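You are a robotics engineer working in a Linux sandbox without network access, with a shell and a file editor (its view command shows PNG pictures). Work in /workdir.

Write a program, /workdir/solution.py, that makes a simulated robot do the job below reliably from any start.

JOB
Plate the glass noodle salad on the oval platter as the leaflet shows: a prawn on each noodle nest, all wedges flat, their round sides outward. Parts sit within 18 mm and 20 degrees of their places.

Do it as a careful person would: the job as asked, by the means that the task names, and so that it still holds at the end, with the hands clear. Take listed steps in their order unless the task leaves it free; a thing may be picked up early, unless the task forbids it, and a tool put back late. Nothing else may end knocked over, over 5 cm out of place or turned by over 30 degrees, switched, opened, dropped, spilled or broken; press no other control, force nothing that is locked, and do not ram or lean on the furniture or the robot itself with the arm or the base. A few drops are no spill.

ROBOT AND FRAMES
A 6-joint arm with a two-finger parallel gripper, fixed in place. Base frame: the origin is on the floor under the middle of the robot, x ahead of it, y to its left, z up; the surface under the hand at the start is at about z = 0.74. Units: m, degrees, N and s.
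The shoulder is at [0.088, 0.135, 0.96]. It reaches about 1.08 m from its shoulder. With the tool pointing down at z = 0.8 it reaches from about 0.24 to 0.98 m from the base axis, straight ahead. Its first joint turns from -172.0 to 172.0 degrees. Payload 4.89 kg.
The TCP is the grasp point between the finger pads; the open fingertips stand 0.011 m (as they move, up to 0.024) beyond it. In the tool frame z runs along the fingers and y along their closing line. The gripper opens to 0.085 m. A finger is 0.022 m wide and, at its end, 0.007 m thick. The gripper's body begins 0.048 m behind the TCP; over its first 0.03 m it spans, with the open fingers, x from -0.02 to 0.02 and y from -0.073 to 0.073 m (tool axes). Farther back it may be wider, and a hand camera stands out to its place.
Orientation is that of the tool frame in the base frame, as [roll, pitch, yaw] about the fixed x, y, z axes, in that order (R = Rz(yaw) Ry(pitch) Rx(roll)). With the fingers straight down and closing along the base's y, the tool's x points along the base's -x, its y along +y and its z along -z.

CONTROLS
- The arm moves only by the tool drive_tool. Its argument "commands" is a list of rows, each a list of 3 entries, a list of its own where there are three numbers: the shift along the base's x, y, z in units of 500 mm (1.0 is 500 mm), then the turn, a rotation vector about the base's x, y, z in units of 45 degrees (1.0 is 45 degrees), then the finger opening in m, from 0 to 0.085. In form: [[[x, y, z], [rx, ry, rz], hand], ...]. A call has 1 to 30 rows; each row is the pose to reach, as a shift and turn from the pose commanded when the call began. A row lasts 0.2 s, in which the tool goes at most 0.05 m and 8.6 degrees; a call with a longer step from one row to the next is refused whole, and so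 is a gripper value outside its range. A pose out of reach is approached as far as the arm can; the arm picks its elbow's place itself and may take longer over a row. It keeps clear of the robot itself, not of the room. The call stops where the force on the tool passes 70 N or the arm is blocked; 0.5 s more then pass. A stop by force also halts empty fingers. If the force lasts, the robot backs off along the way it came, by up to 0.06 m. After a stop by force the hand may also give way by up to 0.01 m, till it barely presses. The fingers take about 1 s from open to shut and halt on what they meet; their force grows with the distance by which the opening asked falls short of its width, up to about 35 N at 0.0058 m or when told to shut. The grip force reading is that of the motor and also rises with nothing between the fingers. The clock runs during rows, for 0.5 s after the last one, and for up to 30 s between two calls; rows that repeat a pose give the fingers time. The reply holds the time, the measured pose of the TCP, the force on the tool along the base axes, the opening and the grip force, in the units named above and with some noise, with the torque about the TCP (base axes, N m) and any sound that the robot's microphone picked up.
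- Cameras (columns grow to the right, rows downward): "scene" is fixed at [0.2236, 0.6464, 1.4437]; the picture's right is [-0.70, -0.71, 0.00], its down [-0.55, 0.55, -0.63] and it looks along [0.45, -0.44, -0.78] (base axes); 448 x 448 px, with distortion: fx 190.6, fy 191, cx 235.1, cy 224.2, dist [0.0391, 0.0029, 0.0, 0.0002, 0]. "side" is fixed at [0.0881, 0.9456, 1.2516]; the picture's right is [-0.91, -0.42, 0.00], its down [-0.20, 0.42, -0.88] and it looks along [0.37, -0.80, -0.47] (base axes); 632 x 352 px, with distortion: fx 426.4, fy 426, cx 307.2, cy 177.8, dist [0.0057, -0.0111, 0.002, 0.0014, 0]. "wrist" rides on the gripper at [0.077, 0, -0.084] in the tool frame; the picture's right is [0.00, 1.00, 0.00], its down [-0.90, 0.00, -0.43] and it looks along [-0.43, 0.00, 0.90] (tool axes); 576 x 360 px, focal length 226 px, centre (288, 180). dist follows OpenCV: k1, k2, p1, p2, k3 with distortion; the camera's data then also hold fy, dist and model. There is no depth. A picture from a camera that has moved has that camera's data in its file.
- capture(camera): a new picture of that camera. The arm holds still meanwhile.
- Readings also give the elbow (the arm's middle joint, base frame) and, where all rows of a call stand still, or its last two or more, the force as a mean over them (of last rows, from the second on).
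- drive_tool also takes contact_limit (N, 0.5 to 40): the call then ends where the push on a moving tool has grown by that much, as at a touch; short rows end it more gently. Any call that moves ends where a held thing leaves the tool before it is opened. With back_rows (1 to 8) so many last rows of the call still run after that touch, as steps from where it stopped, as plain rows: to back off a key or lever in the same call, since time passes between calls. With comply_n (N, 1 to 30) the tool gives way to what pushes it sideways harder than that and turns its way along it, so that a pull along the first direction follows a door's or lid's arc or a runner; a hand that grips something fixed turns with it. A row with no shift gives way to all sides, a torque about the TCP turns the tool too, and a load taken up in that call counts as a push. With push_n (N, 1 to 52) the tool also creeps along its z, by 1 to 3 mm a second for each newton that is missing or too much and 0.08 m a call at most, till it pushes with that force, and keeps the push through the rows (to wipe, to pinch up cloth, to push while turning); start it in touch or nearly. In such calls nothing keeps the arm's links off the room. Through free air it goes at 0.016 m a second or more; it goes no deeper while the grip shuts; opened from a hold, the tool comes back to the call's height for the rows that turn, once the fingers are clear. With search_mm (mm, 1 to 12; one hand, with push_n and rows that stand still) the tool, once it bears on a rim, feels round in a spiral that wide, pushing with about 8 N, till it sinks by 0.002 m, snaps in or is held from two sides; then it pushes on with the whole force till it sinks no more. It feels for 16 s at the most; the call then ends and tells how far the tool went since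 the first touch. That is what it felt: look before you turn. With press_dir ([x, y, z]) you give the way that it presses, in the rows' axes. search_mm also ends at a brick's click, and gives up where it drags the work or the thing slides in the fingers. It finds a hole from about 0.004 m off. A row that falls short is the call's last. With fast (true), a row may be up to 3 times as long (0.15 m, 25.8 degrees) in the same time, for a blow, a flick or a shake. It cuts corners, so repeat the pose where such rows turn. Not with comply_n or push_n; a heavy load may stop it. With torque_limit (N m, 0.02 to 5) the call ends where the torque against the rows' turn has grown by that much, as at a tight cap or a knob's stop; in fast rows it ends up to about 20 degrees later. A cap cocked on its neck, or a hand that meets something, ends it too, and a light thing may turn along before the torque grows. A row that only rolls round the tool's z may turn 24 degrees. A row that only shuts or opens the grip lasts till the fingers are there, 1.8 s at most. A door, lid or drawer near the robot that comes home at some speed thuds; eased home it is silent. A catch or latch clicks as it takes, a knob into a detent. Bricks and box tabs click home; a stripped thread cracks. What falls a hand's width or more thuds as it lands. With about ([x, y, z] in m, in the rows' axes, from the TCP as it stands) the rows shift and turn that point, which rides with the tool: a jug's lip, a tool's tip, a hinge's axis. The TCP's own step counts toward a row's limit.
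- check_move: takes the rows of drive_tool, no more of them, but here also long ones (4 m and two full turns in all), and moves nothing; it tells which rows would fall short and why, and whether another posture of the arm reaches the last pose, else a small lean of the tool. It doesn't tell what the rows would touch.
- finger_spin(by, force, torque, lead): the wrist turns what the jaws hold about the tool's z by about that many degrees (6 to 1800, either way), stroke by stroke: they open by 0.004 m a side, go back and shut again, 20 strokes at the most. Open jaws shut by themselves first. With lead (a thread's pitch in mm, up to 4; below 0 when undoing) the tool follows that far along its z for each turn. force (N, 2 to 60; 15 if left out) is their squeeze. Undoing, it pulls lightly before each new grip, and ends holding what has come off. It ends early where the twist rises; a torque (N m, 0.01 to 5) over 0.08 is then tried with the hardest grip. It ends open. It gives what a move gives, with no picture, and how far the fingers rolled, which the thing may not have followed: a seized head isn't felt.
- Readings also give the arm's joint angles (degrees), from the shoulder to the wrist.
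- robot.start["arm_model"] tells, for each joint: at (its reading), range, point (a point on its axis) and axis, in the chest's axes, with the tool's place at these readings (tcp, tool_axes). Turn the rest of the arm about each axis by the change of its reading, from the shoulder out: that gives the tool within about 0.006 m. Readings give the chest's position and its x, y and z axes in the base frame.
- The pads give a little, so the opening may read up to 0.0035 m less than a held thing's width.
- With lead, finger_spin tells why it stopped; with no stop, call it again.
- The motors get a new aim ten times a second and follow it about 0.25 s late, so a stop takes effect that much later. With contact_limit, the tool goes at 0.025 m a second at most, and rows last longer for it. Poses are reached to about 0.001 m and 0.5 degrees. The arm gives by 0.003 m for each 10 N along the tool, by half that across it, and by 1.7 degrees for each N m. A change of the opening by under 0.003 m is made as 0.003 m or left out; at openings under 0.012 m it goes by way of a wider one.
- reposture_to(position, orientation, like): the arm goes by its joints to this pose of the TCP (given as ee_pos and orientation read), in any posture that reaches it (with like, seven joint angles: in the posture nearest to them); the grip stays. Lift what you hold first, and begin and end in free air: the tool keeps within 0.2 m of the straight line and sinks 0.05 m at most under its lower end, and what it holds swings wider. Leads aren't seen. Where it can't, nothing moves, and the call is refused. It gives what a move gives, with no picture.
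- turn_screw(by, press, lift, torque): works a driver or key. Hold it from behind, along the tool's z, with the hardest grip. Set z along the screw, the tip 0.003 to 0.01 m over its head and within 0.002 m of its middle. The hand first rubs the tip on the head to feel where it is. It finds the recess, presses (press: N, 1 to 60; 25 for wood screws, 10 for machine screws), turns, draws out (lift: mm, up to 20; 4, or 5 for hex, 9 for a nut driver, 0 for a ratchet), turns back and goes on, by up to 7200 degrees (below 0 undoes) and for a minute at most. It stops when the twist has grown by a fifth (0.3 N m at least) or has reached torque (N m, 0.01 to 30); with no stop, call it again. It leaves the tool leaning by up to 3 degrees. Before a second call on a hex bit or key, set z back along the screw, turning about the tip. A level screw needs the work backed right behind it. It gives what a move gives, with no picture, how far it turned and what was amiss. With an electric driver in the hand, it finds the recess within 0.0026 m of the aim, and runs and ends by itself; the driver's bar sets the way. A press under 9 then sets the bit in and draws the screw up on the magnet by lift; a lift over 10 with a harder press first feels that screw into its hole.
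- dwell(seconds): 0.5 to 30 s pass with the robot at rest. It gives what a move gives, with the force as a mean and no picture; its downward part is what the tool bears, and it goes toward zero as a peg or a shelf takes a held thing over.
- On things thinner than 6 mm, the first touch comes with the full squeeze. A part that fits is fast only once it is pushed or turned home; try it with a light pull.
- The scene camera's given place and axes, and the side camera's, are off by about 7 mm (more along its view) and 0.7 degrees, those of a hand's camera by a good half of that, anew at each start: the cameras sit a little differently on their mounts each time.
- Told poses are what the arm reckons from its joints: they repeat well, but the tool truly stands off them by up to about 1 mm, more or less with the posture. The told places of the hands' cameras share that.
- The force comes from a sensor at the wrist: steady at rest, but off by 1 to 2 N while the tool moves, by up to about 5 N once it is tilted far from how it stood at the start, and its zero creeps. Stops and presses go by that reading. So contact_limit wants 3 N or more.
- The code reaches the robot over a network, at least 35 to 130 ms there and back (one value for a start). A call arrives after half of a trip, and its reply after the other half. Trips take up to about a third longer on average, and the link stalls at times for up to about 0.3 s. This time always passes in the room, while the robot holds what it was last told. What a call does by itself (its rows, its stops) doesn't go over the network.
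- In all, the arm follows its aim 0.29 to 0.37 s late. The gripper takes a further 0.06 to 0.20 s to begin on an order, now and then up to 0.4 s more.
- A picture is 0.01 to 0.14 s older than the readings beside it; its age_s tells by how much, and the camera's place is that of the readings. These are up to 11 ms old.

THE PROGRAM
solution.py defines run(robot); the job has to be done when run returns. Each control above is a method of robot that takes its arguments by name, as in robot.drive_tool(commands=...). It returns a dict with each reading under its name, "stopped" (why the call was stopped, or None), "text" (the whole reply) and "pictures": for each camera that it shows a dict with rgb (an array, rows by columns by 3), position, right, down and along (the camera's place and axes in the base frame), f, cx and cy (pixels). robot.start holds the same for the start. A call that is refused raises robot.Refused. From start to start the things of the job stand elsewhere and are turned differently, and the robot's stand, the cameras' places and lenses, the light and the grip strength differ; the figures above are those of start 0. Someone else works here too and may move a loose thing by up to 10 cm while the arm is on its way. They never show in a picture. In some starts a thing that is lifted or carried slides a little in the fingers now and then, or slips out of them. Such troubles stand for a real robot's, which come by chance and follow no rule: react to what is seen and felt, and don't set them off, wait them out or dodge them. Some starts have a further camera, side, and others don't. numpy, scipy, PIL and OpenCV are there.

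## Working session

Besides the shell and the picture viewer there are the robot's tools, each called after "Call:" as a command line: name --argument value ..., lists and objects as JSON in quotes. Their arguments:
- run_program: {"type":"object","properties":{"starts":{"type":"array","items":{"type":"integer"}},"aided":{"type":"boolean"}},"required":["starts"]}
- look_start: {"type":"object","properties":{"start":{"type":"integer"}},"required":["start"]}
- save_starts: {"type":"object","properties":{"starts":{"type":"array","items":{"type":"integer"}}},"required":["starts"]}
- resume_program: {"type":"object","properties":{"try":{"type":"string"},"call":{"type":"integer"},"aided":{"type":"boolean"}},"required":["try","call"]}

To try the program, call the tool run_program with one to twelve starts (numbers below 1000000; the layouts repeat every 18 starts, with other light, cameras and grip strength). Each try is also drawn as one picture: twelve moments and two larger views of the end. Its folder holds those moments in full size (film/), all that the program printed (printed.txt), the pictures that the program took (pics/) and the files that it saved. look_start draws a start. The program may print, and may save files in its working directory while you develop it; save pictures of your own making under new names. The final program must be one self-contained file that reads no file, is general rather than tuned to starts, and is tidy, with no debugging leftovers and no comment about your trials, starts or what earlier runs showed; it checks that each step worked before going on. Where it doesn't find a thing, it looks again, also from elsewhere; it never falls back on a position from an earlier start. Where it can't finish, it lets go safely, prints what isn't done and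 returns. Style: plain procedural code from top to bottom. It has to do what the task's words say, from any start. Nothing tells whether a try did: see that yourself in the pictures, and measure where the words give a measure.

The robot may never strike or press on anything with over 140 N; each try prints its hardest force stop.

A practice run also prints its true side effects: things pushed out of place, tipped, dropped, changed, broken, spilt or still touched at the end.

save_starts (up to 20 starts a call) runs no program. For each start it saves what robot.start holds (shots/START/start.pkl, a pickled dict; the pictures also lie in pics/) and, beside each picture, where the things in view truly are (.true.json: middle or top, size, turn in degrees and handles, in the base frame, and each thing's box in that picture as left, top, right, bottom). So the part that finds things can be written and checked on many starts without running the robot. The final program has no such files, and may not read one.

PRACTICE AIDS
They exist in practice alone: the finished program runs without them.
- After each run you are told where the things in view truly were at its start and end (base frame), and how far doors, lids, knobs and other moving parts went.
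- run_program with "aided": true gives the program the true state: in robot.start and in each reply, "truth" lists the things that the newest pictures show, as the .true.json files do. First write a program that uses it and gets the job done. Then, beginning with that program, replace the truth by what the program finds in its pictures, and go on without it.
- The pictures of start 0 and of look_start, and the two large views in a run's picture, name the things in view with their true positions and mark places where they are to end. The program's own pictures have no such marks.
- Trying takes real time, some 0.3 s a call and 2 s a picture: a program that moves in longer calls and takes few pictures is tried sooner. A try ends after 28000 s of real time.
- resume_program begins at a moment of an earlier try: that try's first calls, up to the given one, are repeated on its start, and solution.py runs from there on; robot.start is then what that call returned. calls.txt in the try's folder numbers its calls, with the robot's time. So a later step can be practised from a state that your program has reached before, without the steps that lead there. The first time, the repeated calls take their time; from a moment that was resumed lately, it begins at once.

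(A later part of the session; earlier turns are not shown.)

```bash
cd /workdir && cat src/d_room.py src/e_parts.py
```

```text
# ---------------------------------------------------------------- the platter and the room

def best_match(evidence, wanted, unwanted, places, yaws):
    """The place and yaw at which there is most evidence at the wanted points and least at the unwanted ones."""
    best = make_pose(places[0], np.eye(3), score=-np.inf)
    for R in turn(UP, yaws):
        plus, minus = (evidence(places[:, None] + points @ R.T).mean(1) for points in (wanted, unwanted))
        which = np.argmax(plus - minus)
        if plus[which] - minus[which] > best.score:
            best = make_pose(places[which], R, score=float(plus[which] - minus[which]))
    return best


def spot_platter(views, middle, span, step):
    """The platter's rough pose, by its green leaf in a rim that is not green; None if no view shows it."""
    greens = []
    for view in views:
        colour = log_colour(view.picture["rgb"])
        greens.append(within(colour[..., 1], -9, -0.16, 0.1) * within(colour[..., 2], 0.3, 9, 0.15))

    def green(points):
        return np.max([sample(mask, project(view, points)) for view, mask in zip(views, greens)], axis=0)

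    steps = np.arange(-span, span, step)
    found = best_match(green, np.r_[oval(0.92, 32), oval(0.6, 12)], oval(1.12, 32),
                       middle + at_height(grid(steps, steps), 0.0), np.arange(0, 180, step * 600))
    return found if found.score > 0.3 else None


def leaf_edge(view, platter, reach):
    """Where a view shows the leaf's edge: points of the platter, and the pixels and normals found for them."""
    edge = oval(1.0)
    pixels = project(view, posed(platter, edge))
    step = unit(np.roll(pixels, -1, 0) - np.roll(pixels, 1, 0))
    normals = step[:, ::-1] * [-1, 1]
    offsets = np.arange(-reach - 2, reach + 2.1, 0.5)
    strips = sample(view.picture["rgb"].astype(np.float32), pixels[:, None] + offsets[:, None] * normals[:, None])
    rise = strips[:, 4:, 2] - strips[:, :-4, 2]
    rows, peak = np.arange(len(edge)), np.clip(rise.argmax(1), 2, rise.shape[1] - 3)
    around = np.maximum(rise[rows[:, None], peak[:, None] + np.arange(-2, 3)] - rise[rows, peak][:, None] / 2, 0)
    shift = offsets[peak + 2] + 0.5 * around @ np.arange(-2, 3) / (around.sum(1) + 1e-6)
    inner, outer = strips[:, 0], strips[:, -1]
    good = ((rise[rows, peak] > 0.3 * outer[:, 2]) & (outer[:, 2] > 1.5 * inner[:, 2]) & (strips.min((1, 2)) > 2)
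            & (inner[:, 1] > 1.15 * inner[:, 0]) & (inner[:, 1] > 1.3 * inner[:, 2]))
    return edge[good], (pixels + shift[:, None] * normals)[good], normals[good]


def fit_leaf(pictures, platter, mount, calibrate):
    """Fit the platter's pose, and to calibrate also the hand camera's mount, to the leaf's edge.

    Gives the pose, the mount and the number of edge points that agree with them.
    """
    def unpack(x):
        pose = make_pose(platter.p + [x[0], x[1], 0.0], turn(UP, x[2]) @ platter.R)
        return pose, mount + x[3:] if calibrate else mount

    def misfit(x, edges):
        pose, offset = unpack(x)
        gaps = [((project(make_view(picture, offset), posed(pose, edge)) - pixels) * normals).sum(1)
                for picture, (edge, pixels, normals) in zip(pictures, edges)]
        return np.concatenate(gaps + [x[:3] * [1, 1, 0.01]] + 10 * [offset / np.repeat([0.03, 0.05], 3)])

    x = np.zeros(9 if calibrate else 3)
    for reach in (12, 6, 3):
        pose, offset = unpack(x)
        edges = [leaf_edge(make_view(picture, offset), pose, reach) for picture in pictures]
        fit = least_squares(misfit, x, args=(edges,), loss="cauchy", f_scale=reach / 6, x_scale="jac")
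        x = fit.x
    return *unpack(x), int((np.abs(fit.fun[:-63]) < 1.5).sum())


def rim_white(views, platter):
    """The colour of the platter's white rim, by which the other colours are judged."""
    points = posed(platter, oval(1.09) + 0.005 * UP)
    rgb = np.concatenate([sample(view.picture["rgb"], project(view, points)) for view in views])
    rgb = rgb[rgb.min(1) > 60]
    unclipped = rgb[rgb.max(1) < 250]
    return np.median(log_colour(unclipped if len(unclipped) > 30 else rgb), axis=0)


def woodiness(colour):
    hue, strength = hue_of(colour)
    return within(hue, 45, 80, 8) * within(strength, 0.26, 0.7, 0.08) * within(colour[..., 0], -1.4, 9, 0.2)


def map_table(world):
    """The table's frame (x away from the robot, from the platter) and its near, far, right and left ends."""
    steps = np.arange(-0.9, 0.9, 0.004)
    middle = at_height(world.platter.p, world.platter.p[2] - LEAF_HEIGHT)
    points = sheet(make_pose(middle, np.eye(3)), steps, steps)
    colour, distance = mosaic(world.views, points, colour_at)
    wood = morph((woodiness(colour) > 0.5) & (distance < 0.85), cv2.MORPH_OPEN, 7) > 0
    labels, _ = ndimage.label(ndimage.binary_dilation(wood, iterations=10))
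    wood &= labels == np.argmax(np.bincount(labels[wood]))
    border = (wood & ~ndimage.binary_erosion(wood) & ndimage.binary_erosion(distance < 0.85, iterations=3))

    def straightness(yaw):
        spots = (points[border] - middle) @ turn(UP, yaw)
        return sum((np.histogram(spots[:, axis], np.arange(-1.3, 1.3, 0.006))[0] ** 2).sum() for axis in (0, 1))

    world.table = make_pose(middle, turn(UP, max(heading(middle) + np.arange(-45, 45, 0.5), key=straightness)))
    spots = local(world.table, points[wood])
    world.near, world.far = np.percentile(spots[:, 0], [0.2, 99.8])
    world.right, world.left = np.percentile(spots[:, 1], [0.1, 99.9])


def map_leaflet(world):
    """The pose of the leaflet's foot (x to its back), found as a long pale edge on the wood behind the platter."""
    def wood(points):
        return mosaic(world.views, points, lambda view, pixels: woodiness(colour_at(view, pixels)))[0][..., 0]

    xs, ys = np.arange(-0.1, 0.7, 0.004), np.arange(-0.7, 0.7, 0.004)
    points = sheet(world.table, xs, ys)
    raster = np.where(oval_size(local(world.platter, points)) < RIM + 0.05, 1, wood(points)).astype(np.float32)

    def paper(spots):
        return 1 - sample(raster, (local(world.table, spots)[..., 1::-1] - [ys[0], xs[0]]) / 0.004)

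    half, height = LEAFLET[0] / 2, LEAFLET[1]
    inside = at_height(grid([0.005, 0.015, 0.04], np.linspace(-half + 0.01, half - 0.01, 15)), 0.0)
    outside = at_height(np.r_[grid([-0.005, -0.015], np.linspace(-half, half, 15)),
                              grid([0.0, 0.01, 0.02], [-half - 0.025, -half - 0.01, half + 0.01, half + 0.025])], 0.0)
    places = posed(world.table, at_height(grid(np.arange(0.1, 0.45, 0.005), np.arange(-0.3, 0.3, 0.008)), 0.0))
    foot = best_match(paper, inside, outside, places, heading(world.table.R[:, 0]) + np.arange(-30, 31, 2.0))
    slope = height * turn([0, 1, 0], LEAFLET_LEAN) @ UP
    corners = np.array([[0, half, 0] + slope / 2, [0, half, 0], [0, -half, 0], [0, -half, 0] + slope / 2])
    model = np.concatenate([curve(np.linspace(a, b, 20)) for a, b in zip(corners, corners[1:])])
    views = [view for view in world.views if sample(view.free, project(view, posed(foot, inside))).mean() > 0.5]
    world.leaflet = refine(views or world.views, model, foot, [0.005, 0.005, 0, 0, 0, 1.5]) if foot.score > 0.4 else None


def fit_board(world, points):
    """A board's pose and half sizes, from points that lie on it."""
    middle, size, yaw = cv2.minAreaRect(np.float32(points[:, :2] * 1000))
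    pose = make_pose(at_height(np.array(middle) / 1000, points[0, 2]), turn(UP, yaw))
    half = np.array(size) / 2000
    views = sorted(world.views, key=lambda view: np.linalg.norm(view.at - pose.p))[:6]
    line = np.linspace(-0.9, 0.9, 25)

    def side_scores(axis, sign, reaches, R):
        points = np.zeros((len(line), 3))
        points[:, 1 - axis] = line * half[1 - axis]
        places = pose.p + np.outer(sign * reaches, R[:, axis])
        return outline_score(views, curve(points), places, np.tile(R, (len(places), 1, 1)))

    steps = np.arange(-0.010, 0.0101, 0.0005)
    fits = []
    for R in turn(UP, np.arange(-3, 3.1, 0.3)) @ pose.R:
        scores = np.array([[side_scores(axis, sign, half[axis] + steps, R) for sign in (-1, 1)] for axis in (0, 1)])
        fits.append((scores.max(-1).sum(), R, half[:, None] + steps[scores.argmax(-1)]))
    _, R, reaches = max(fits, key=lambda fit: fit[0])
    return make_pose(pose.p + R[:, :2] @ (reaches[:, 1] - reaches[:, 0]) / 2, R, half=reaches.mean(1))


def map_boards_and_cloth(world):
    """The boards are large grey patches on the table, the cloth is a patch of blue checks."""
    xs, ys = np.arange(world.near, world.far, 0.002), np.arange(world.right + 0.02, world.left, 0.002)
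    points = sheet(world.table, xs, ys) + BOARD_HEIGHT * UP
    colour, distance = mosaic(world.views, points, colour_at)
    off_platter = oval_size(local(world.platter, points)) > RIM + 0.05
    blue = morph((colour[..., 2] < -0.22) & off_platter, cv2.MORPH_OPEN, 3)
    cloth = morph(morph(blue, cv2.MORPH_CLOSE, 25), cv2.MORPH_OPEN, 11)
    world.cloth = make_pose(points[0, 0], world.table.R, mask=morph(cloth, cv2.MORPH_DILATE, 9))
    grey = (colour[..., 1:].sum(-1) < 0.2) & (colour[..., 0] > -1.4) & (distance < 0.85) & off_platter
    grey &= (world.cloth.mask == 0) & (leaflet_height(world, points, 0.03) == 0)
    labels, count = ndimage.label(morph(ndimage.binary_fill_holes(grey), cv2.MORPH_OPEN, 17))
    world.boards = []
    for label in range(1, count + 1):
        patch = points[labels == label]
        if len(patch) * 0.002 ** 2 > 0.025 and local(world.table, patch.mean(0))[0] < 0.2:
            world.boards.append(fit_board(world, patch))


def leaflet_height(world, points, margin):
    """How high the leaflet and its stand rise over the table under the points."""
    if world.leaflet is None:
        return np.zeros(points.shape[:-1])
    spots = local(world.leaflet, points)
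    lean = np.radians(LEAFLET_LEAN)
    depth = LEAFLET[1] * np.sin(lean)
    under = (np.abs(spots[..., 1]) < LEAFLET[0] / 2 + margin) & (spots[..., 0] < 2 * depth + margin)
    return under * np.clip((spots[..., 0] + margin) / np.tan(lean), 0, LEAFLET[1] * np.cos(lean) + margin)


def support(world, points, margin=0.0):
    """The height of the table, a board or the platter under the points."""
    height = np.zeros(points.shape[:-1])
    for board in world.boards:
        height[(np.abs(local(board, points)[..., :2]) < board.half + margin).all(-1)] = BOARD_HEIGHT
    size = oval_size(local(world.platter, points))
    dish = np.interp(size, [1.03, RIM - 0.05], [LEAF_HEIGHT, RIM_HEIGHT])
    return world.table.p[2] + np.where(size < RIM + 0.01 + margin / LEAF[1], dish, height)


def furniture(world, points, margin):
    """The height of what is to be given a wide berth: the leaflet, the cloth and whatever lies past the table."""
    spots = local(world.table, points)
    outside = (spots[..., 0] > world.far) | (spots[..., 1] < world.right + margin) | (spots[..., 1] > world.left)
    height = np.maximum(leaflet_height(world, points, margin), 2.0 * outside)
    if world.cloth is not None:
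        cells = local(world.cloth, points)[..., 1::-1] / 0.002
        height = np.maximum(height, 0.04 * (sample(world.cloth.mask, cells) > 0.5))
    return np.where(height > 0, world.table.p[2] + height, 0.0)


def in_sight(world, view, point, radius=0.024):
    """Whether a view shows all of a thing at that point."""
    rays = np.linspace(point + 0.02 * UP, view.at, 25)
    return (sample(view.free, project(view, point + ring(radius, 0.0, 8))).min() > 0.99
            and (leaflet_height(world, rays, 0.01) < rays[:, 2] - world.table.p[2]).all())


# ---------------------------------------------------------------- finding the parts

LOW = 0.7
# The outline score from which a part counts as seen, and the ways in which it may lie, each with its handicap.
CLEAR_FIT = {"nest": 0.17, "prawn": 0.42, "onion": 0.42, "tomato": 0.42, "lime": 0.42, "bowl": 0.3}
STANCES = {kind: [(np.eye(3), 0.0), (turn([1, 0, 0], 90), 0.05), (turn([1, 0, 0], -90), 0.15)] for kind in WEDGES}
STANCES.update(prawn=[(np.eye(3), 0.0), (turn([1, 0, 0], 180), 0.08)], other=[(np.eye(3), 0.0)])


def colour_match(kind, colour):
    """How well colours suit a kind of part, from 0 to 1."""
    hue, strength = hue_of(colour)
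    if kind == "tomato":
        return within(hue, 15, 39, 5) * within(strength, 0.6, 9, 0.3)
    if kind == "prawn":
        return within(hue, 10, 43, 6) * within(strength, 0.2, 0.7, 0.12)
    if kind == "lime":
        return within(hue, 88, 106, 12 + 18 * (hue > 100)) * within(strength, 0.42, 9, 0.15)
    if kind == "bowl":
        return within(hue, 42, 62, 7) * within(strength, 0.7, 9, 0.25)
    if kind == "nest":
        return within(hue, 62, 82, 7) * within(strength, 0.17, 0.5, 0.1)
    return within(colour[..., 1], -0.05, 0.07, 0.06) * within(colour[..., 2], -0.03, 0.22, 0.1)


def likeness(kind, view, pixels):
    """A cheap cue for a kind of part: its colour, and for the pale ones their brightness or their strands."""
    colour = colour_at(view, pixels)
    match = colour_match(kind, colour)
    if kind == "onion":
        return np.clip(1.6 * (colour[..., 0] - colour[..., 2] + 1.5), 0, None)
    if kind == "nest":
        return 2.5 * match * np.linalg.norm(sample(view.broad, pixels), axis=-1)
    return match


def candidates(world, views, kind, points):
    """Points of a raster of 2 mm at which a kind of part may lie."""
    cue, distance = mosaic(views, points, lambda view, pixels: likeness(kind, view, pixels), 2)
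    cue = cv2.GaussianBlur(morph(cue, cv2.MORPH_TOPHAT, 33 if kind in ROUND else 19), (0, 0), 3 if kind in WEDGES else 5)
    peaks = (cue == cv2.dilate(cue, np.ones((11, 11)))) & (cue > 0.14) & (distance < 0.7)
    size = oval_size(local(world.platter, points))
    peaks &= (furniture(world, points, -0.01) == 0) & ((size < 1.0) | (size > RIM))
    peaks &= local(world.table, points)[..., 0] > world.near - 0.01
    return points[peaks][np.argsort(-cue[peaks])]


def rough_poses(views, kind, xy, heights, stance):
    """For each height, the best of all turns and of the places round xy, for a part in the given stance."""
    R = turn(UP, np.arange(0, 1 if kind in ROUND else 360, 10.0)) @ stance
    steps = np.arange(-0.012, 0.0125, 0.0015)
    places = grid(heights, xy[0] + steps, xy[1] + steps)[:, [1, 2, 0]]
    middle = places.mean(0)
    total = 0.0
    for view in views:
        pixels, normals = outline_in(view, OUTLINE[kind][::2], np.tile(middle, (len(R), 1)), R)
        shifts = (project(view, places) - project(view, middle)).astype(np.float32)
        found = sample(view.broad, pixels.astype(np.float32)[:, None] + shifts[None, :, None])
        total = total + np.einsum("ypmc,ymc->yp", found, normals.astype(np.float32)) / len(views)
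    poses = []
    for scores, spots in zip(np.split(total, len(heights), axis=1), np.split(places, len(heights))):
        which, where = np.unravel_index(np.argmax(scores), scores.shape)
        poses.append(make_pose(spots[where], R[which], score=float(scores.max())))
    return poses


def fit_part(views, kind, xy, levels, stance):
    """The best pose of a part near xy: resting on one of the levels, or else tilted, as over a board's edge."""
    rise = -(BODY[kind] @ stance.T)[:, 2].min()
    between = [(levels[0] + levels[-1]) / 2] if len(levels) > 1 else []
    rough = rough_poses(views, kind, xy, np.array(levels + between) + rise, stance)
    best = max(rough, key=lambda pose: pose.score)
    if best.score < 0.6 * CLEAR_FIT[kind]:
        return None
    spin = 0 if kind in ROUND else 4
    fits = []
    for start in rough if kind == "nest" else rough[:len(levels)]:
        fits.append(refine(views, OUTLINE[kind], start, [0.001, 0.001, 0.0003 * (len(views) > 1), 0, 0, spin], 7))
        fits[-1].score *= 1 - 50 * abs(fits[-1].p[2] - start.p[2])
        fits[-1].p[2] = start.p[2]
    if len(views) > 1 and kind != "nest" and best.score > CLEAR_FIT[kind]:
        for start in [best] + [pose for pose in rough[len(levels):] if pose is not best]:
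            free = refine(views, OUTLINE[kind], start, [0.001, 0.001, 0.002, 7, 7, spin], 13)
            tilt = tilt_of(free.R @ stance.T)
            if 7 < tilt < 45:
                free.score -= (0.03 if between else 0.10) + 0.01 * max(tilt - 27, 0)
                fits.append(free)
    return max(fits, key=lambda pose: pose.score)


def judge(views, kind, pose):
    """How sure it is that a part of that kind lies there; from 1 up it is taken to be.

    Edges that all run one way, as those of a board, count for nothing, and the colour has to suit.
    """
    upright = tilt_of(pose.R) > 45
    inner = posed(pose, INNER[kind] * [1, 1, 0 if upright else np.sign(pose.R[2, 2])])
    shapes, matches = [], []
    for view in views:
        pixels, normals = (values[0] for values in outline_in(view, OUTLINE[kind], pose.p[None], pose.R[None]))
        votes = (sample(view.sharp, pixels) * normals).sum(-1)
        crosswise = (votes.sum() - np.linalg.norm(votes @ unit(normals))) / (1 - np.linalg.norm(normals.sum(0)))
        shapes.append(min(votes.sum(), 1.15 * crosswise))
        colour = np.median(colour_at(view, project(view, inner)), axis=0)
        match = colour_match("nest" if kind == "onion" and upright else kind, colour)
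        if kind == "onion" and not upright:
            around = colour_at(view, project(view, posed(pose, BODY[kind] * [1.2, 1.4, 1])))
            match *= within(colour[0] - colour[2] - np.percentile(around[:, 0] - around[:, 2], 60), 0.12, 9, 0.12)
        matches.append(match)
    return np.mean(shapes) / CLEAR_FIT[kind] * min(1.0, 0.25 + 0.5 * (max(matches) + np.mean(matches)))


def levels_round(world, point):
    """The heights of the surfaces that a part at about this point may rest on."""
    heights = support(world, np.r_[point[None], point + ring(0.015, 0.0, 12), point + ring(0.032, 0.0, 24)])
    known = world.table.p[2] + np.array([0.0, LEAF_HEIGHT, BOARD_HEIGHT])
    return [float(level) for level in known if (np.abs(heights - level) < 1e-4).any()] or [float(heights[0])]


def identify(world, views, kind, point, levels):
    """The part of that kind near the point, in whichever way it lies, or None."""
    near = sorted((view for view in views if in_sight(world, view, point)), key=lambda view: np.linalg.norm(view.at - point))
    near = [view for view in near[:3] if np.linalg.norm(view.at - point) < 1.6 * np.linalg.norm(near[0].at - point)]
    best = None
    for stance, handicap in STANCES.get(kind, STANCES["other"]) if near else ():
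        pose = fit_part(near, kind, point, levels, stance)
        if pose is not None:
            part = make_pose(pose.p, pose.R, kind=kind, stance=stance, sure=judge(near, kind, pose) - handicap,
                             close=len(near) > 1 and np.linalg.norm(near[0].at - point) < 0.25)
            best = part if best is None or part.sure > best.sure else best
        if best is not None and best.sure > 1.25 and kind != "prawn":
            break
    return best if best is not None and best.sure > LOW else None


def find_parts(world, views, points):
    """All parts that the views show over a raster of the table, at 2 mm."""
    found = []
    for kind, size in SIZE.items():
        raised = at_height(points, world.table.p[2] + 0.003 + size[2])
        found += [identify(world, views, kind, point, levels_round(world, point))
                  for point in candidates(world, views, kind, raised)]
    nest_top = world.platter.p[2] + SIZE["nest"][2]
    for point in candidates(world, views, "prawn", at_height(points, nest_top + 0.008)):
        if oval_size(local(world.platter, point)) < 1:
            found.append(identify(world, views, "prawn", point, [nest_top]))
    parts = []
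    for part in sorted(filter(None, found), key=lambda part: -part.sure):
        if not any(clashes(part, other) for other in parts):
            parts.append(part)
    return parts


def clashes(a, b):
    """Whether two parts would fill the same space, so that only one of them can be there."""
    reach = (SIZE[a.kind][1] + SIZE[b.kind][1]) / 2
    return apart(a.p, b.p) < 0.75 * reach and abs(a.p[2] - b.p[2]) < (SIZE[a.kind][2] + SIZE[b.kind][2]) / 2 - 0.005 + 0.02 * (a.kind == b.kind)
```

```bash
cd /workdir && cat src/f_arm.py src/g_survey.py
```

```text
# ---------------------------------------------------------------- the arm and the hand

OPEN = 0.085
CRUISE = 0.056  # fingers and what they hold travel this far over the table, above the plated parts
HIGH = 0.33  # and this far above the leaflet
COMPASS = ring(1.0, 0.0, 24)[:-1]
BALL = np.r_[COMPASS[::3], unit(COMPASS[::3] - UP), -UP[None]]


def tip_of(gap):
    """How far the fingertips stand beyond the TCP."""
    return np.interp(gap, [0.0, 0.025, 0.04, 0.055, 0.07, 0.085], [0.0241, 0.0237, 0.0227, 0.0201, 0.016, 0.0109])


def hand_points(gap):
    """Points on the fingers, the gripper's body and its camera, in the tool frame."""
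    def jaws(xs, profile):
        return [[x, side * (gap / 2 + out), tip_of(gap) - back] for x in xs for out, back in profile for side in (-1, 1)]

    tips = jaws(np.linspace(-0.011, 0.011, 7), [(0, 0), (0.0035, 0), (0.0075, 0), (0.011, 0.002), (0.014, 0.004)])
    knuckles = jaws([-0.019, 0, 0.019], [(0.018, 0.039), (0.033, 0.045), (0.043, 0.07), (0.053, 0.095)])
    return np.r_[tips, knuckles, ring(0.02, -0.048, 4), ring(0.04, -0.085, 8), ring(0.045, -0.14, 8),
                 grid([-0.06, 0.07, 0.105], [-0.018, 0.018], [-0.12, -0.072])]


def wrist_of(world, pose):
    """The wrist's place from the shoulder, and the first joint's angle."""
    wrist = pose.p - 0.242 * pose.R[:, 2] - world.shoulder
    return wrist, heading(wrist) - np.degrees(np.arcsin(0.134 / max(np.hypot(*wrist[:2]), 0.134)))


def arm_points(world, pose):
    """Points on the wrist and the forearm, or None where the arm does not reach the pose."""
    wrist, swing = wrist_of(world, pose)
    side, along = turn(UP, swing)[:, 1], pose.R[:, 2]
    bend = wrist + 0.1 * unit(np.cross(side, along))
    forearm_end = bend - 0.134 * side
    span = np.linalg.norm(forearm_end)
    roll = np.degrees(np.arctan2(side @ pose.R[:, 0], side @ pose.R[:, 1]))
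    if not (0.128 < span < 0.808 and abs(roll) < 166 and np.hypot(*wrist[:2]) > 0.14):
        return None
    lift = np.degrees(np.arccos((0.425 ** 2 + span ** 2 - 0.392 ** 2) / (2 * 0.425 * span)))
    elbow = turn(side, -lift) @ unit(forearm_end) * 0.425
    middles = np.r_[[wrist + 0.06 * along, wrist, bend, bend - 0.067 * side], np.linspace(forearm_end, elbow, 6)]
    return (world.shoulder + middles[:, None] + 0.06 * BALL).reshape(-1, 3)


def parts_height(parts, points, margin):
    height = np.zeros(len(points))
    for part in parts:
        near = np.flatnonzero(np.abs(points[:, :2] - part.p[:2]).max(1) < 0.035 + margin)
        if len(near):
            body = posed(part, BODY[part.kind])
            over = near[(points[near] @ COMPASS.T < (body @ COMPASS.T).max(0) + margin).all(1)]
            height[over] = np.maximum(height[over], body[:, 2].max())
    return height


def headroom(world, pose, points, parts, margin=0.0015):
    """How far points on the tool stay above everything; negative where they don't, or the pose is out of reach."""
    arm = arm_points(world, pose)
    if arm is None or (arm[:, 2] < np.maximum(furniture(world, arm, 0.02), world.table.p[2] + 0.04)).any():
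        return -1.0
    points = posed(pose, points)
    floors = [support(world, points, margin), furniture(world, points, 0.012), parts_height(parts, points, margin)]
    return float((points[:, 2] - np.max(floors, axis=0)).min())


def tool_pose(world):
    return make_pose(world.state["ee_pos"], Rotation.from_euler("xyz", world.state["orientation"], degrees=True).as_matrix())


def yaw_and_lean(world, pose):
    """The tool's turn about the vertical, counted so that the last joint stays in its range, and its lean."""
    _, _, z, w = Rotation.from_matrix(pose.R @ DOWN).as_quat()
    swing = wrist_of(world, pose)[1]
    yaw = swing + wrap(np.degrees(2 * np.arctan2(z, w)) - swing)
    return yaw, Rotation.from_matrix(turn(UP, -yaw) @ pose.R @ DOWN).as_rotvec()


def line(world, start, goal, step=0.04, twist=7.0):
    """Poses from start to goal, at most that many metres and degrees apart."""
    (yaw0, lean0), (yaw1, lean1) = yaw_and_lean(world, start), yaw_and_lean(world, goal)
    angle = abs(yaw1 - yaw0) + np.degrees(np.linalg.norm(lean1 - lean0))
    count = int(max(np.linalg.norm(goal.p - start.p) / step, angle / twist)) + 1
    return [make_pose(start.p + s * (goal.p - start.p),
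                      turn(UP, yaw0 + s * (yaw1 - yaw0)) @ Rotation.from_rotvec(lean0 + s * (lean1 - lean0)).as_matrix() @ DOWN)
            for s in np.arange(1, count + 1) / count]


def through(world, corners, step=0.04, twist=7.0):
    return [pose for a, b in zip(corners, corners[1:]) for pose in line(world, a, b, step, twist)]


def route(world, start, goal, points, parts):
    """The corners of the shortest free way between two poses in the air, or None."""
    low, high = max(start.p[2], goal.p[2]), world.table.p[2] + HIGH
    ways = [[]]
    for z in (low, max(low, high)):
        raised = [make_pose(at_height(pose.p, z), pose.R) for pose in (start, goal)]
        spots = at_height(posed(world.table, grid([-0.1, 0.0, 0.1], np.arange(-0.45, 0.5, 0.15), [0])), z)
        ways += [raised] + [[make_pose(spot, R)] for spot in spots for R in (start.R, goal.R)]
        ways += [[make_pose(spot, start.R), make_pose(spot, goal.R)] for spot in spots]
        ways += [[raised[0], make_pose(spot, start.R), make_pose(spot, goal.R), raised[1]] for spot in spots[7:14]]
    ways = [[start] + way + [goal] for way in ways]
    ways.sort(key=lambda way: sum(np.linalg.norm(b.p - a.p) + 0.001 for a, b in zip(way, way[1:])))
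    need = min(0.006, max(headroom(world, start, points, parts, 0.005), 0.0))
    for way in ways:
        if all(headroom(world, pose, points, parts, 0.005) >= need for pose in through(world, way, 0.025, 10)):
            return way
    return None


def rows_to(world, poses):
    here = tool_pose(world)
    return [[((pose.p - here.p) / 0.5).tolist(),
             (Rotation.from_matrix(pose.R @ here.R.T).as_rotvec(degrees=True) / 45).tolist(), float(world.gap)]
            for pose in poses]


def drive(world, poses, **options):
    """Go through poses, one to a row; tells whether the last was reached."""
    for first in range(0, len(poses), 24):
        some = poses[first:first + 24]
        world.state = world.robot.drive_tool(commands=rows_to(world, some), **options)
        here = tool_pose(world)
        if world.state["stopped"] or np.linalg.norm(here.p - some[-1].p) > 0.006 or angle_between(here.R, some[-1].R) > 3:
            trace("short", world.state["stopped"], world.state["text"][:300])
            return False
    return True


def move(world, goal, step=0.04, **options):
    return drive(world, line(world, tool_pose(world), goal, step), **options)


def travel(world, goal, load=np.zeros((0, 3)), step=0.04, twist=7.0):
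    """Go to a pose in the air by a free way; load holds points on what is carried, in the tool frame."""
    way = route(world, tool_pose(world), goal, np.r_[hand_points(world.gap), load], world.parts)
    return way is not None and drive(world, through(world, way, step, twist))


def set_fingers(world, *gaps):
    world.gap = gaps[-1]
    world.state = world.robot.drive_tool(commands=[[[0, 0, 0], [0, 0, 0], float(gap)] for gap in gaps])


def feel_to(world, goal):
    """Go to a pose slowly, ending at the first light touch; gives how far short of it the tool stopped."""
    way = goal.p - tool_pose(world).p
    near = shifted(goal, -unit(way) * min(0.016, np.linalg.norm(way)))
    drive(world, line(world, tool_pose(world), near, 0.005) + line(world, near, goal, 0.002), contact_limit=4)
    return float((goal.p - tool_pose(world).p) @ unit(way))


def snap(world):
    return world.robot.capture(camera="wrist")["pictures"]["wrist"]


def look(world):
    return develop(make_view(snap(world), world.mount), world.white)


# ---------------------------------------------------------------- looking round

def camera_over(point, z, yaw):
    """The upright tool pose at height z whose camera is over the point."""
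    R = turn(UP, yaw) @ DOWN
    return make_pose(at_height(point - 0.077 * R[:, 0], z), R)


def find_platter(world):
    """Bring the hand over the platter and give its rough pose, or None."""
    start = world.robot.start
    level = at_height([0.3, 0.15], 0.74 + LEAF_HEIGHT)
    z = level[2] + HIGH
    guess = spot_platter([make_view(picture) for picture in start["pictures"].values()], level, 0.8, 0.02)
    here = tool_pose(world)
    move(world, make_pose(at_height(here.p, z), here.R))
    hunches = [] if guess is None else [guess.p]
    for spot in hunches + [turn(UP, azimuth) @ [0.55, 0, level[2]] for azimuth in (25, 50, 0)]:
        move(world, camera_over(spot - 0.05 * unit(at_height(spot, 0.0)), z, heading(spot)))
        views = [make_view(snap(world))]
        rough = spot_platter(views, spot, 0.4, 0.02)
        if rough is not None:
            return spot_platter(views, rough.p, 0.04, 0.005)
    return None


def calibrate(world, platter):
    """Measure the platter, the hand camera's mount and the rim's white by pictures all round and a touch on the leaf."""
    pictures = []
    for height, yaws in ((HIGH, (0, 80, 140)), (0.15, (140, 50, -40, -140)), (HIGH, (-140, -80))):
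        for yaw in heading(platter.p) - 12 + np.array(yaws):
            move(world, camera_over(platter.p - 0.04 * turn(UP, yaw)[:, 0], platter.p[2] + height, yaw))
            pictures.append(snap(world))
    platter, mount, _ = fit_leaf(pictures, platter, np.zeros(6), True)
    set_fingers(world, 0.0)
    on_leaf = make_pose(platter.p + tip_of(0.0) * UP, turn(UP, heading(platter.p)) @ DOWN)
    move(world, shifted(on_leaf, 0.1 * UP))
    move(world, shifted(on_leaf, 0.025 * UP))
    drive(world, line(world, tool_pose(world), shifted(on_leaf, -0.02 * UP), 0.002), contact_limit=4)
    trace("touch", world.state["ee_pos"], world.state["force"], world.state["stopped"])
    if world.state["stopped"]:
        platter.p[2] = world.state["ee_pos"][2] - tip_of(0.0)
    move(world, shifted(on_leaf, 0.15 * UP))
    set_fingers(world, OPEN)
    world.platter, world.mount, agreeing = fit_leaf(pictures, platter, mount, True)
    views = [make_view(picture, world.mount) for picture in pictures]
    world.white = rim_white(views, world.platter)
    world.views = [develop(view, world.white) for view in views]
    trace("calibrated", world.platter.p, heading(world.platter.R[:, 0]), world.mount * 1e3, agreeing)
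    return agreeing > 200


def sweep(world):
    """Pictures of the whole table from above."""
    views = []
    for row, x in enumerate((world.near + 0.07, 0.0, 0.16)):
        for y in (0.35, 0.0, -0.35)[::(-1) ** row]:
            spot = posed(world.table, [x, y, 0.0])
            yaws = heading(world.table.R[:, 0]) + np.array([0, 15, -15])
            poses = [camera_over(spot * [pull, pull, 1], spot[2] + HIGH, yaw) for pull in (1, 0.92, 0.84) for yaw in yaws]
            pose = next((pose for pose in poses if headroom(world, pose, hand_points(OPEN), []) > 0.01), None)
            if pose is not None and travel(world, pose):
                views.append(look(world))
    return views


def whole_table(world):
    return sheet(world.table, np.arange(world.near - 0.02, world.far, 0.002), np.arange(world.right, world.left, 0.002))


def take_stock(world, views):
    """Replace what is known of the parts off the platter by the surest that the views show."""
    found = find_parts(world, views, whole_table(world))
    world.parts = [part for part in world.parts if on_platter(world, part)]
    world.hints = []
    for part in found:
        if not any(clashes(part, other) for other in world.parts):
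            wanted = sum(step[0] == part.kind for step in RECIPE) - sum(other.kind == part.kind for other in world.parts)
            (world.parts if wanted > 0 else world.hints).append(part)
    trace_parts("stock", world.parts)


def survey(world):
    """Find the platter, map the table and find the parts; tells whether that worked."""
    platter = find_platter(world)
    if platter is None or not calibrate(world, platter):
        return False
    map_table(world)
    map_leaflet(world)
    world.views += sweep(world)
    map_table(world)
    map_leaflet(world)
    map_boards_and_cloth(world)
    if world.platter.R[:, 1] @ world.table.R[:, 0] < 0:
        world.platter.R = turn(UP, 180) @ world.platter.R
    take_stock(world, world.views)
    return True


def on_platter(world, part):
    return oval_size(local(world.platter, part.p)) < 1.05


def viewpoints(world, point, standoff, liked):
    """Pairs of tool poses from which the point is seen straight down and from the side, the handiest first."""
    options = []
    for yaw, pitch, extra in grid(np.arange(0, 360, 20), [0, 15, -15, 30, -30], [0.0, 0.05, 0.16]):
        R = turn(UP, heading(-liked[:, 0]) + yaw) @ turn([0, 1, 0], pitch) @ DOWN
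        options.append((abs(wrap(yaw)) / 60 + abs(pitch) / 10 + 60 * extra, R, standoff + extra))
    for _, R, distance in sorted(options, key=lambda option: option[0]):
        pair = [make_pose(point - R @ offset, R) for offset in ([0.04 + 0.3 * distance, 0, distance + 0.01], [0, 0, distance])]
        pair = [aloft(world, pose, hand_points(OPEN)) for pose in pair]
        if all(headroom(world, pose, hand_points(OPEN), world.parts, 0.005) > 0.008 for pose in pair):
            yield pair


def aloft(world, pose, points):
    """The pose, raised as far as the points on the tool need to be at travelling height."""
    return shifted(pose, max(world.table.p[2] + CRUISE - posed(pose, points)[:, 2].min(), 0.0) * UP)


def inspect(world, point, standoff=0.065, liked=None):
    """Look at a point from two places and bring what is known of the parts round it up to date."""
    if world.gap != OPEN:
        set_fingers(world, OPEN)
    pairs = viewpoints(world, point, standoff, tool_pose(world).R if liked is None else liked)
    for pair, _ in zip(pairs, range(6)):
        views = [look(world) for pose in pair if travel(world, pose)]
        if len(views) == 2:
            break
    else:
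        return False
    radius = 0.02 + 0.8 * standoff
    steps = np.arange(-radius - 0.03, radius + 0.03, 0.002)
    found = find_parts(world, views, sheet(make_pose(point, np.eye(3)), steps, steps))
    trace_look(world, point, views, found)

    def in_view(part, rule):
        return apart(part.p, point) < radius and rule(in_sight(world, view, part.p) for view in views)

    def covered(part):
        return part.kind == "nest" and any(other.kind == "prawn" and apart(other.p, part.p) < 0.015
                                           for other in found + world.parts)

    kept = [part for part in world.parts if covered(part) or not in_view(part, all)]
    for part in found:
        rivals = [other for other in kept if clashes(part, other)]
        if part.sure > 1 and in_view(part, any) and (not rivals or in_view(part, all) and not covered(part)):
            kept = [other for other in kept if not clashes(part, other)] + [part]
    world.parts = kept
    return True


def follow_platter(world):
    """Check in a new picture that the platter is where it was, and follow it if it is not."""
    old = world.platter
    picture = snap(world)
    new, _, agreeing = fit_leaf([picture], old, world.mount, False)
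    trace("platter", (new.p - old.p) * 1e3, angle_between(new.R, old.R), agreeing)
    if agreeing < 25:
        rough = spot_platter([make_view(picture, world.mount)], old.p, 0.13, 0.007)
        if rough is None:
            return False
        rough.R = rough.R if rough.R[:, 0] @ old.R[:, 0] > 0 else turn(UP, 180) @ rough.R
        new, _, agreeing = fit_leaf([picture], rough, world.mount, False)
    if agreeing >= 25 and (apart(new.p, old.p) > 0.004 or angle_between(new.R, old.R) > 2.5):
        for part in [part for part in world.parts if on_platter(world, part)]:
            part.p, part.R = posed(new, local(old, part.p)), new.R @ old.R.T @ part.R
        world.platter = new
    return agreeing >= 25
```

```bash
cd /workdir && cat src/h_grasp.py src/i_main.py src/z_trace.py
```

```text
# ---------------------------------------------------------------- planning a move

# By kind: the heights over a part's underside at which the pads bear on it, and those to which the tips may go.
BEARING = {"nest": (0.010, 0.018), "prawn": (0.004, 0.010), "bowl": (0.012, 0.024)}
TIP_HEIGHTS = {"nest": (0.005, 0.008, 0.0115), "prawn": (0.002, 0.004), "bowl": (0.007, 0.0115)}
WEDGE_TIP_HEIGHTS = (0.0025, 0.005, 0.008, 0.0107)
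# The grip force to be reached, and the most by which the fingers close from one try to the next.
SQUEEZE = {"nest": (2.5, 0.001), "prawn": (2.0, 0.001), "onion": (2.5, 0.001), "lime": (2.5, 0.001),
           "tomato": (0.9, 0.0004), "bowl": (6.0, 0.001)}


def resting(part):
    """A part's frame with z up as it lies, and its body in that frame."""
    return make_pose(part.p, part.R @ part.stance.T), BODY[part.kind] @ part.stance.T


def is_standing(part):
    return tilt_of(part.stance) > 45


def closing_ways(part):
    """Directions in which the fingers may close on a part, in its resting frame, each with its cost."""
    if part.kind in ROUND:
        return [(angle, 0.0) for angle in range(0, 360, 15)]
    if part.kind == "prawn":
        return [(angle, abs(np.sin(np.radians(angle))) * 1.5) for angle in range(0, 360, 15)]
    return [(0, 0.0), (180, 0.0)] + ([] if is_standing(part) else [(90, 5.0), (-90, 5.0)])


def grasps(world, part):
    """Ways to hold a part, as tool poses in its resting frame, the best first."""
    frame, body = resting(part)
    bottom, top = body[:, 2].min(), body[:, 2].max()
    low, high = BEARING.get(part.kind, (0.0, top - bottom))
    tip_heights = TIP_HEIGHTS.get(part.kind, WEDGE_TIP_HEIGHTS)
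    if is_standing(part):
        low, tip_heights = high - 0.011, (high - 0.011, high - 0.008)
    now = yaw_and_lean(world, tool_pose(world))[0]
    options = []
    for angle, way_cost in closing_ways(part):
        spin = turn(UP, angle)
        spots = body @ spin
        sides = [spots[sign * spots[:, 1] > (sign * spots[:, 1]).max() - 0.0003].mean(0) for sign in (-1, 1)]
        width, middle = np.ptp(spots[:, 1]), np.mean(sides, axis=0)
        bearings = np.array([[[side[0], 0.0, bottom + z] for z in np.linspace(low, high, 27)] for side in sides])
        twist = abs(yaw_and_lean(world, make_pose(frame.p, frame.R @ spin @ DOWN))[0] - now)
        for pitch, height, offset in grid([0, 12, -12, 24, -24, 35, -35], tip_heights, np.arange(-0.012, 0.0121, 0.004)):
            R = turn([0, 1, 0], pitch) @ DOWN
            tip = np.array([middle[0] + offset, middle[1], bottom + height + 0.011 * abs(R[2, 0])])
            on_pad = (bearings - tip) @ R
            overlap = ((np.abs(on_pad[..., 0]) < 0.0085) & (on_pad[..., 2] < 0)).mean(1).min() * (high - low)
            if overlap > 0.0019:
                cost = way_cost + abs(pitch) / 8 + 150 * abs(offset) + 0.012 / overlap + 40 * height + twist / 200
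                options.append(make_pose(spin @ (tip - tip_of(width) * R[:, 2]), spin @ R, width=width, cost=cost))
    return sorted(options, key=lambda grasp: grasp.cost)


def tool_at(frame, grasp):
    return make_pose(posed(frame, grasp.p), frame.R @ grasp.R)


def away_from(pose):
    """The way up along which the pads slide past what is between them."""
    return unit(UP - pose.R[2, 1] * pose.R[:, 1])


def access(world, pose, width, load, parts, gaps):
    """The widest of the gaps with which the fingers get to the pose and away again, and the room left; or None."""
    room = headroom(world, pose, hand_points(width), parts)
    if room < 0.0004 or headroom(world, aloft(world, pose, np.r_[hand_points(width), load]), load, parts) < 0.004:
        return None
    for gap in gaps:
        if all(headroom(world, shifted(pose, back * away_from(pose)), hand_points(gap), parts) > 0.0004
               for back in (0.0, 0.01, 0.04)):
            return gap, room
    return None


def plan_move(world, part, goals):
    """The best way to bring a part's resting frame to one of the goals, or None."""
    frame, body = resting(part)
    others = [other for other in world.parts if other is not part]
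    goals = [goal for goal in goals if has_room(world, posed(goal, body), others)]
    best = None
    for grasp in grasps(world, part) if goals else ():
        if best is not None and grasp.cost > best.cost:
            break
        pick, load = tool_at(frame, grasp), local(grasp, body)
        if any(apart(pick.p, old.p) < 0.005 and angle_between(pick.R, old.R) < 10 for old in world.failed):
            continue
        reach_in = access(world, pick, grasp.width, load, others, grasp.width + np.array([0.013, 0.009, 0.006]))
        if reach_in is None:
            continue
        cost = grasp.cost + 200 * (grasp.width + 0.013 - reach_in[0]) + (reach_in[1] < 0.0015)
        for goal in sorted(goals, key=lambda goal: goal.cost + angle_between(goal.R, frame.R) / 360):
            if best is not None and cost + goal.cost >= best.cost:
                break
            let_go = access(world, tool_at(goal, grasp), grasp.width, load, others, grasp.width + np.array([0.008, 0.005]))
            if let_go is not None:
                best = SimpleNamespace(cost=cost + goal.cost, grasp=grasp, pick=pick, goal=goal, load=load,
                                       entry_gap=reach_in[0], exit_gap=let_go[0], snug=reach_in[1] < 0.0015)
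    return best


def has_room(world, body, parts):
    """Whether a body can be set there without landing on anything but its support."""
    return (body[:, 2].min() > parts_height(parts, body, 0.0005).max() - 0.002
            and not furniture(world, body, 0.012).any())


def place_of(world, step):
    """The pose that a step of the recipe asks for; a prawn goes on the very middle of its nest."""
    kind, x, y, yaw = step
    p = posed(world.platter, [x, y, SIZE[kind][2] / 2 + (kind == "prawn") * SIZE["nest"][2]])
    for part in world.parts:
        if kind == "prawn" and part.kind == "nest" and apart(part.p, p) < 0.012:
            p = at_height(part.p, p[2])
    return make_pose(p, world.platter.R @ turn(UP, yaw))


def final_goals(world, part, step):
    """Poses for a part's resting frame at its place: any turn for a round part, and a little aside if need be."""
    if is_standing(part):
        return []
    place = place_of(world, step)
    yaws = range(0, 360, 15) if part.kind in ROUND else [0]
    outward = unit(at_height(place.p - world.platter.p, 0.0))
    shifts = [(0.0, 0 * UP)] + [(1.5, 0.003 * turn(UP, angle) @ outward) for angle in range(0, 360, 90)]
    return [make_pose(place.p + shift + 0.0005 * UP, place.R @ turn(UP, yaw), cost=cost)
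            for cost, shift in shifts for yaw in yaws]


def staging_goals(world, part):
    """Poses on free flat spots in easy reach, from which a part can be gripped anew; a standing one is tipped over."""
    _, body = resting(part)
    spots = posed(world.table, grid(np.arange(world.near + 0.07, 0.15, 0.02), np.arange(-0.45, 0.45, 0.02), [0.0]))
    around = np.r_[ring(0.0, 0.0, 1), ring(0.025, 0.0, 12), ring(0.05, 0.0, 16)]
    others = [other for other in world.parts if other is not part]
    free = []
    for spot in sorted(spots, key=lambda spot: apart(spot, part.p)):
        points = spot + around
        levels = support(world, points)
        if (0.42 < np.hypot(*spot[:2]) < 0.78 and np.ptp(levels) < 1e-4 and oval_size(local(world.platter, spot)) > RIM
                and not parts_height(others, points, 0.015).any() and not furniture(world, points, 0.08).any()
                and all(apart(spot, other) > 0.07 for other in free)):
            free.append(at_height(spot, levels[0]))
        if len(free) == 3:
            break
    goals = []
    for spot in free:
        for yaw, roll, lift in grid(range(0, 360, 30), *(([55, -55], [0.004, 0.008]) if is_standing(part) else ([0], [0.0005]))):
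            R = turn(UP, yaw) @ turn([1, 0, 0], roll)
            goals.append(make_pose(spot + (lift - (body @ R.T)[:, 2].min()) * UP, R, cost=apart(spot, part.p) + 200 * lift))
    return goals


# ---------------------------------------------------------------- moving a part

def grip_force(world):
    """The grip force, as a mean of several readings."""
    forces = [world.state["grip_force"]]
    for _ in range(2):
        world.state = world.robot.dwell(seconds=0.5)
        forces.append(world.state["grip_force"])
    trace("grip", round(world.gap, 4), world.state["finger_gap"], forces)
    return float(np.mean(forces))


def grip(world, kind, width):
    """Close on a part by small steps until it is held just firmly enough; tells whether it is."""
    wanted, step = SQUEEZE[kind]
    gap = width - (0.0002 if kind == "tomato" else 0.0)
    while gap > width - (0.003 if kind == "tomato" else 0.006):
        if world.gap < gap + 0.0032:
            set_fingers(world, gap + 0.0036)
        set_fingers(world, gap)
        force = grip_force(world)
        if force >= wanted:
            return True
        gap -= np.clip((1.3 * wanted - force) / 3000, 0.0002, step)
    return False


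def withdraw(world, gap):
    """Open the fingers and draw them up to travelling height."""
    if world.gap < gap:
        set_fingers(world, gap)
    here = tool_pose(world)
    clear = shifted(here, 0.025 * away_from(here))
    drive(world, through(world, [here, clear, aloft(world, clear, hand_points(gap))], 0.012))


def pick_up(world, part, plan):
    """Grip a part and lift it to travelling height; tells whether it came along."""
    set_fingers(world, plan.entry_gap)
    entry = shifted(plan.pick, 0.025 * away_from(plan.pick))
    if not travel(world, aloft(world, entry, hand_points(plan.entry_gap))):
        return False
    feel_to(world, entry)
    short = feel_to(world, shifted(plan.pick, -0.0015 * plan.snug * UP))
    if world.state["stopped"] and short < 0.004:
        move(world, shifted(tool_pose(world), 0.0008 * UP))
    trace("down", short, world.state["stopped"], (tool_pose(world).p - plan.pick.p) * 1e3, world.state["force"])
    if short >= 0.004 or not grip(world, part.kind, plan.grasp.width):
        withdraw(world, plan.entry_gap)
        return False
    world.parts = [other for other in world.parts if other is not part]
    plan.rise = tool_pose(world).p[2] - plan.pick.p[2]
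    return move(world, aloft(world, tool_pose(world), np.r_[hand_points(world.gap), plan.load]), 0.012)


def carry(world, part, plan):
    """Take the held part over its goal; tells whether it got there."""
    over = aloft(world, tool_at(plan.goal, plan.grasp), np.r_[hand_points(world.gap), plan.load])
    return travel(world, over, plan.load, *((0.015, 4.0) if part.kind == "bowl" else (0.03, 7.0)))


def put_down(world, plan):
    feel_to(world, shifted(tool_at(plan.goal, plan.grasp), plan.rise * UP))
    trace("placed", world.state["stopped"], world.state["force"], world.state["grip_force"])
    withdraw(world, plan.exit_gap)


def give_up_hold(world, plan):
    """Set down right here whatever may still be between the fingers."""
    if world.gap < plan.grasp.width and world.state["grip_force"] > 0.7:
        here = tool_pose(world)
        points = posed(here, np.r_[hand_points(world.gap), plan.load])
        floor = np.maximum(support(world, points), parts_height(world.parts, points, 0.0))
        feel_to(world, shifted(here, -(points[:, 2] - floor).min() * UP))
        withdraw(world, plan.exit_gap)


def choose_plan(world, part, step):
    """A move straight to the part's place if there is one, else to a spot where it can be gripped better."""
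    return (step and plan_move(world, part, final_goals(world, part, step))) or plan_move(world, part, staging_goals(world, part))


def transfer(world, part, step):
    """Look at a part from near by, move it toward its place, and look at where it has ended."""
    plan = choose_plan(world, part, step)
    inspect(world, part.p, liked=plan and plan.pick.R)
    seen = [other for other in world.parts if other.kind == part.kind and apart(other.p, part.p) < 0.015]
    if not seen:
        print(f"The {part.kind} is no longer where it was.")
        inspect(world, part.p, 0.2)
        return
    part = seen[0]
    plan = choose_plan(world, part, step)
    trace_plan(part, plan)
    if plan is None:
        world.stuck.append(part)
        return
    if not pick_up(world, part, plan):
        print(f"The {part.kind} did not come up.")
        world.failed.append(plan.pick)
        give_up_hold(world, plan)
        inspect(world, part.p)
        return
    arrived = carry(world, part, plan)
    if arrived and on_platter(world, plan.goal):
        before = world.platter
        follow_platter(world)
        if world.platter is not before:
            plan.goal = make_pose(posed(world.platter, local(before, plan.goal.p)), world.platter.R @ before.R.T @ plan.goal.R)
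            arrived = carry(world, part, plan)
    if arrived:
        put_down(world, plan)
        inspect(world, plan.goal.p)
    else:
        print(f"The {part.kind} did not get to its place.")
        give_up_hold(world, plan)
        inspect(world, at_height(tool_pose(world).p, part.p[2]), 0.2)


# ---------------------------------------------------------------- the job

def fits(world, part, step, slack=1.0):
    """Whether a part lies as a step of the recipe asks."""
    place = place_of(world, step)
    turned = 0 if part.kind in ROUND else abs(wrap(heading(part.R[:, 0]) - heading(place.R[:, 0])))
    return (part.kind == step[0] and apart(part.p, place.p) < 0.007 * slack and abs(part.p[2] - place.p[2]) < 0.006
            and turned < 10 * slack and tilt_of(part.R) < 10 * slack)


def is_done(world, step):
    return any(fits(world, part, step, 1.0 if world.tries[step] < 3 else 1.7) for part in world.parts)


def spare_parts(world, step):
    """The parts that are free for a step, the nearest first."""
    spare = [part for part in world.parts if part.kind == step[0]
             and not any(other != step and fits(world, part, other, 1.7) for other in RECIPE)]
    place = place_of(world, step)
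    return sorted(spare, key=lambda part: apart(part.p, place.p) + sum(apart(part.p, old.p) < 0.01 for old in world.stuck))


def search(world, step):
    """Look for a missing part: over the whole table, at doubtful sightings, and then from lower down."""
    print(f"Looking for another {step[0]}.")
    set_fingers(world, OPEN)
    take_stock(world, sweep(world))
    hints = [(part.p, 0.065) for part in world.hints if part.kind == step[0]][:4]
    spots = posed(world.table, grid(np.arange(world.near + 0.08, 0.45, 0.14), np.arange(-0.5, 0.6, 0.2), [0.015]))
    for point, standoff in hints + [(spot, 0.15) for spot in spots if np.hypot(*spot[:2]) < 1.05]:
        if spare_parts(world, step):
            return
        inspect(world, point, standoff, turn(UP, heading(point)) @ DOWN)


def plate(world):
    """Work through the recipe, each time at the first step that is not done."""
    while True:
        step = next((step for step in RECIPE if not is_done(world, step) and world.tries[step] < 9), None)
        if step is None:
            return
        world.tries[step] += 1
        if not spare_parts(world, step):
            search(world, step)
        spare = spare_parts(world, step)
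        trace("step", step, world.tries[step], world.state["time"])
        if spare:
            transfer(world, spare[0], step)
        else:
            world.tries[step] += 4


def run(robot):
    world = SimpleNamespace(
        robot=robot, state=robot.start, gap=OPEN, shoulder=np.array(robot.start["chest position"]) + [0.06, 0, 0],
        leaflet=None, cloth=None, boards=[], parts=[], hints=[], failed=[], stuck=[], tries=dict.fromkeys(RECIPE, 0))
    trace_start(world)
    if not survey(world):
        print("Not done: the platter was not found.")
        return
    trace_world(world)
    for _ in range(3):
        plate(world)
        for x, y in grid([-0.09, 0.0, 0.09], [-0.035, 0.035]):
            inspect(world, posed(world.platter, [x, y, 0.015]), 0.08, turn(UP, heading(world.platter.p)) @ DOWN)
        if all(is_done(world, step) for step in RECIPE):
            break
    travel(world, camera_over(world.platter.p * [0.8, 0.8, 1], world.table.p[2] + HIGH, heading(world.platter.p)))
    trace_end(world)
    for step in RECIPE:
        if not is_done(world, step):
            print(f"Not done: the {step[0]} at ({step[1]}, {step[2]}) on the platter.")


import pickle, time
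LOG = SimpleNamespace(looks=[], t0=time.time())
def fmt(a):
    if isinstance(a, (np.ndarray, list)) and len(a) and not isinstance(a[0], str): return str(np.round(np.asarray(a, float), 4).tolist())
    return str(round(float(a), 4)) if isinstance(a, (float, np.floating)) else str(a)
def trace(*a): print('.', *map(fmt, a))
def show(q):
    t = ''
    T = [t for t in LOG.world.state.get('truth') or [] if q.kind in t['name'] and apart(np.array(t['centre']), q.p) < .02]
    if T: t = f" err{np.round((q.p - T[0]['centre']) * 1e3).astype(int).tolist()},{wrap(heading(q.R[:, 0]) - T[0]['yaw']) * (q.kind not in ROUND):.0f},t{T[0]['tilt']}"
    return f"{q.kind}{np.round(q.p * 1e3).astype(int).tolist()} y{heading(q.R[:, 0]):.0f} t{tilt_of(q.R):.0f}{'F' if q.R[2, 2] < -.5 else ''} s{q.sure:.2f}{t}"
def trace_parts(name, parts): print('.', name, ' | '.join(map(show, parts)))
def trace_look(world, point, views, found):
    LOG.looks.append((point, [v.picture for v in views], world.state.get('truth'), world.platter))
    trace_parts(f'look{len(LOG.looks) - 1}', sorted(found, key=lambda q: apart(q.p, point))[:7])
def trace_plan(part, plan):
    if plan is None: return print('. no plan')
    print(f". plan {part.kind} cost {plan.cost:.1f} width {plan.grasp.width:.4f} entry {plan.entry_gap:.4f} snug {plan.snug} lean {tilt_of(plan.pick.R):.0f} rel {fmt(plan.grasp.p)} goal {fmt(plan.goal.p)} {'' if on_platter(LOG.world, plan.goal) else 'STAGE'}")
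def trace_start(world): LOG.world = world
def trace_world(world):
    LOG.survey = dict({k: v for k, v in vars(world).items() if k not in ('robot', 'views')}, pictures=[v.picture for v in world.views])
    LOG.survey = pickle.loads(pickle.dumps(LOG.survey))
    print('. table', fmt([heading(world.table.R[:, 0]), world.near, world.far, world.right, world.left]), 'boards', [fmt(b.half * 2) for b in world.boards], 'leaflet', world.leaflet and fmt(world.leaflet.p))
def trace_end(world):
    for step in RECIPE:
        pl = place_of(world, step)
        for q in world.parts:
            if q.kind == step[0] and apart(q.p, pl.p) < .025: print('. end', step, np.round(local(world.platter, q.p)[:2] * 1e3, 1), round(wrap(heading(q.R[:, 0]) - heading(pl.R[:, 0]))) * (q.kind not in ROUND), round(tilt_of(q.R)), round(q.sure, 2), world.tries[step])
    print('. time', world.state['time'], 'real', round(time.time() - LOG.t0))
_run = run
def run(robot):
    try: _run(robot)
    finally: pickle.dump(dict(survey=getattr(LOG, 'survey', None), looks=LOG.looks), open('log.pkl', 'wb'))
```

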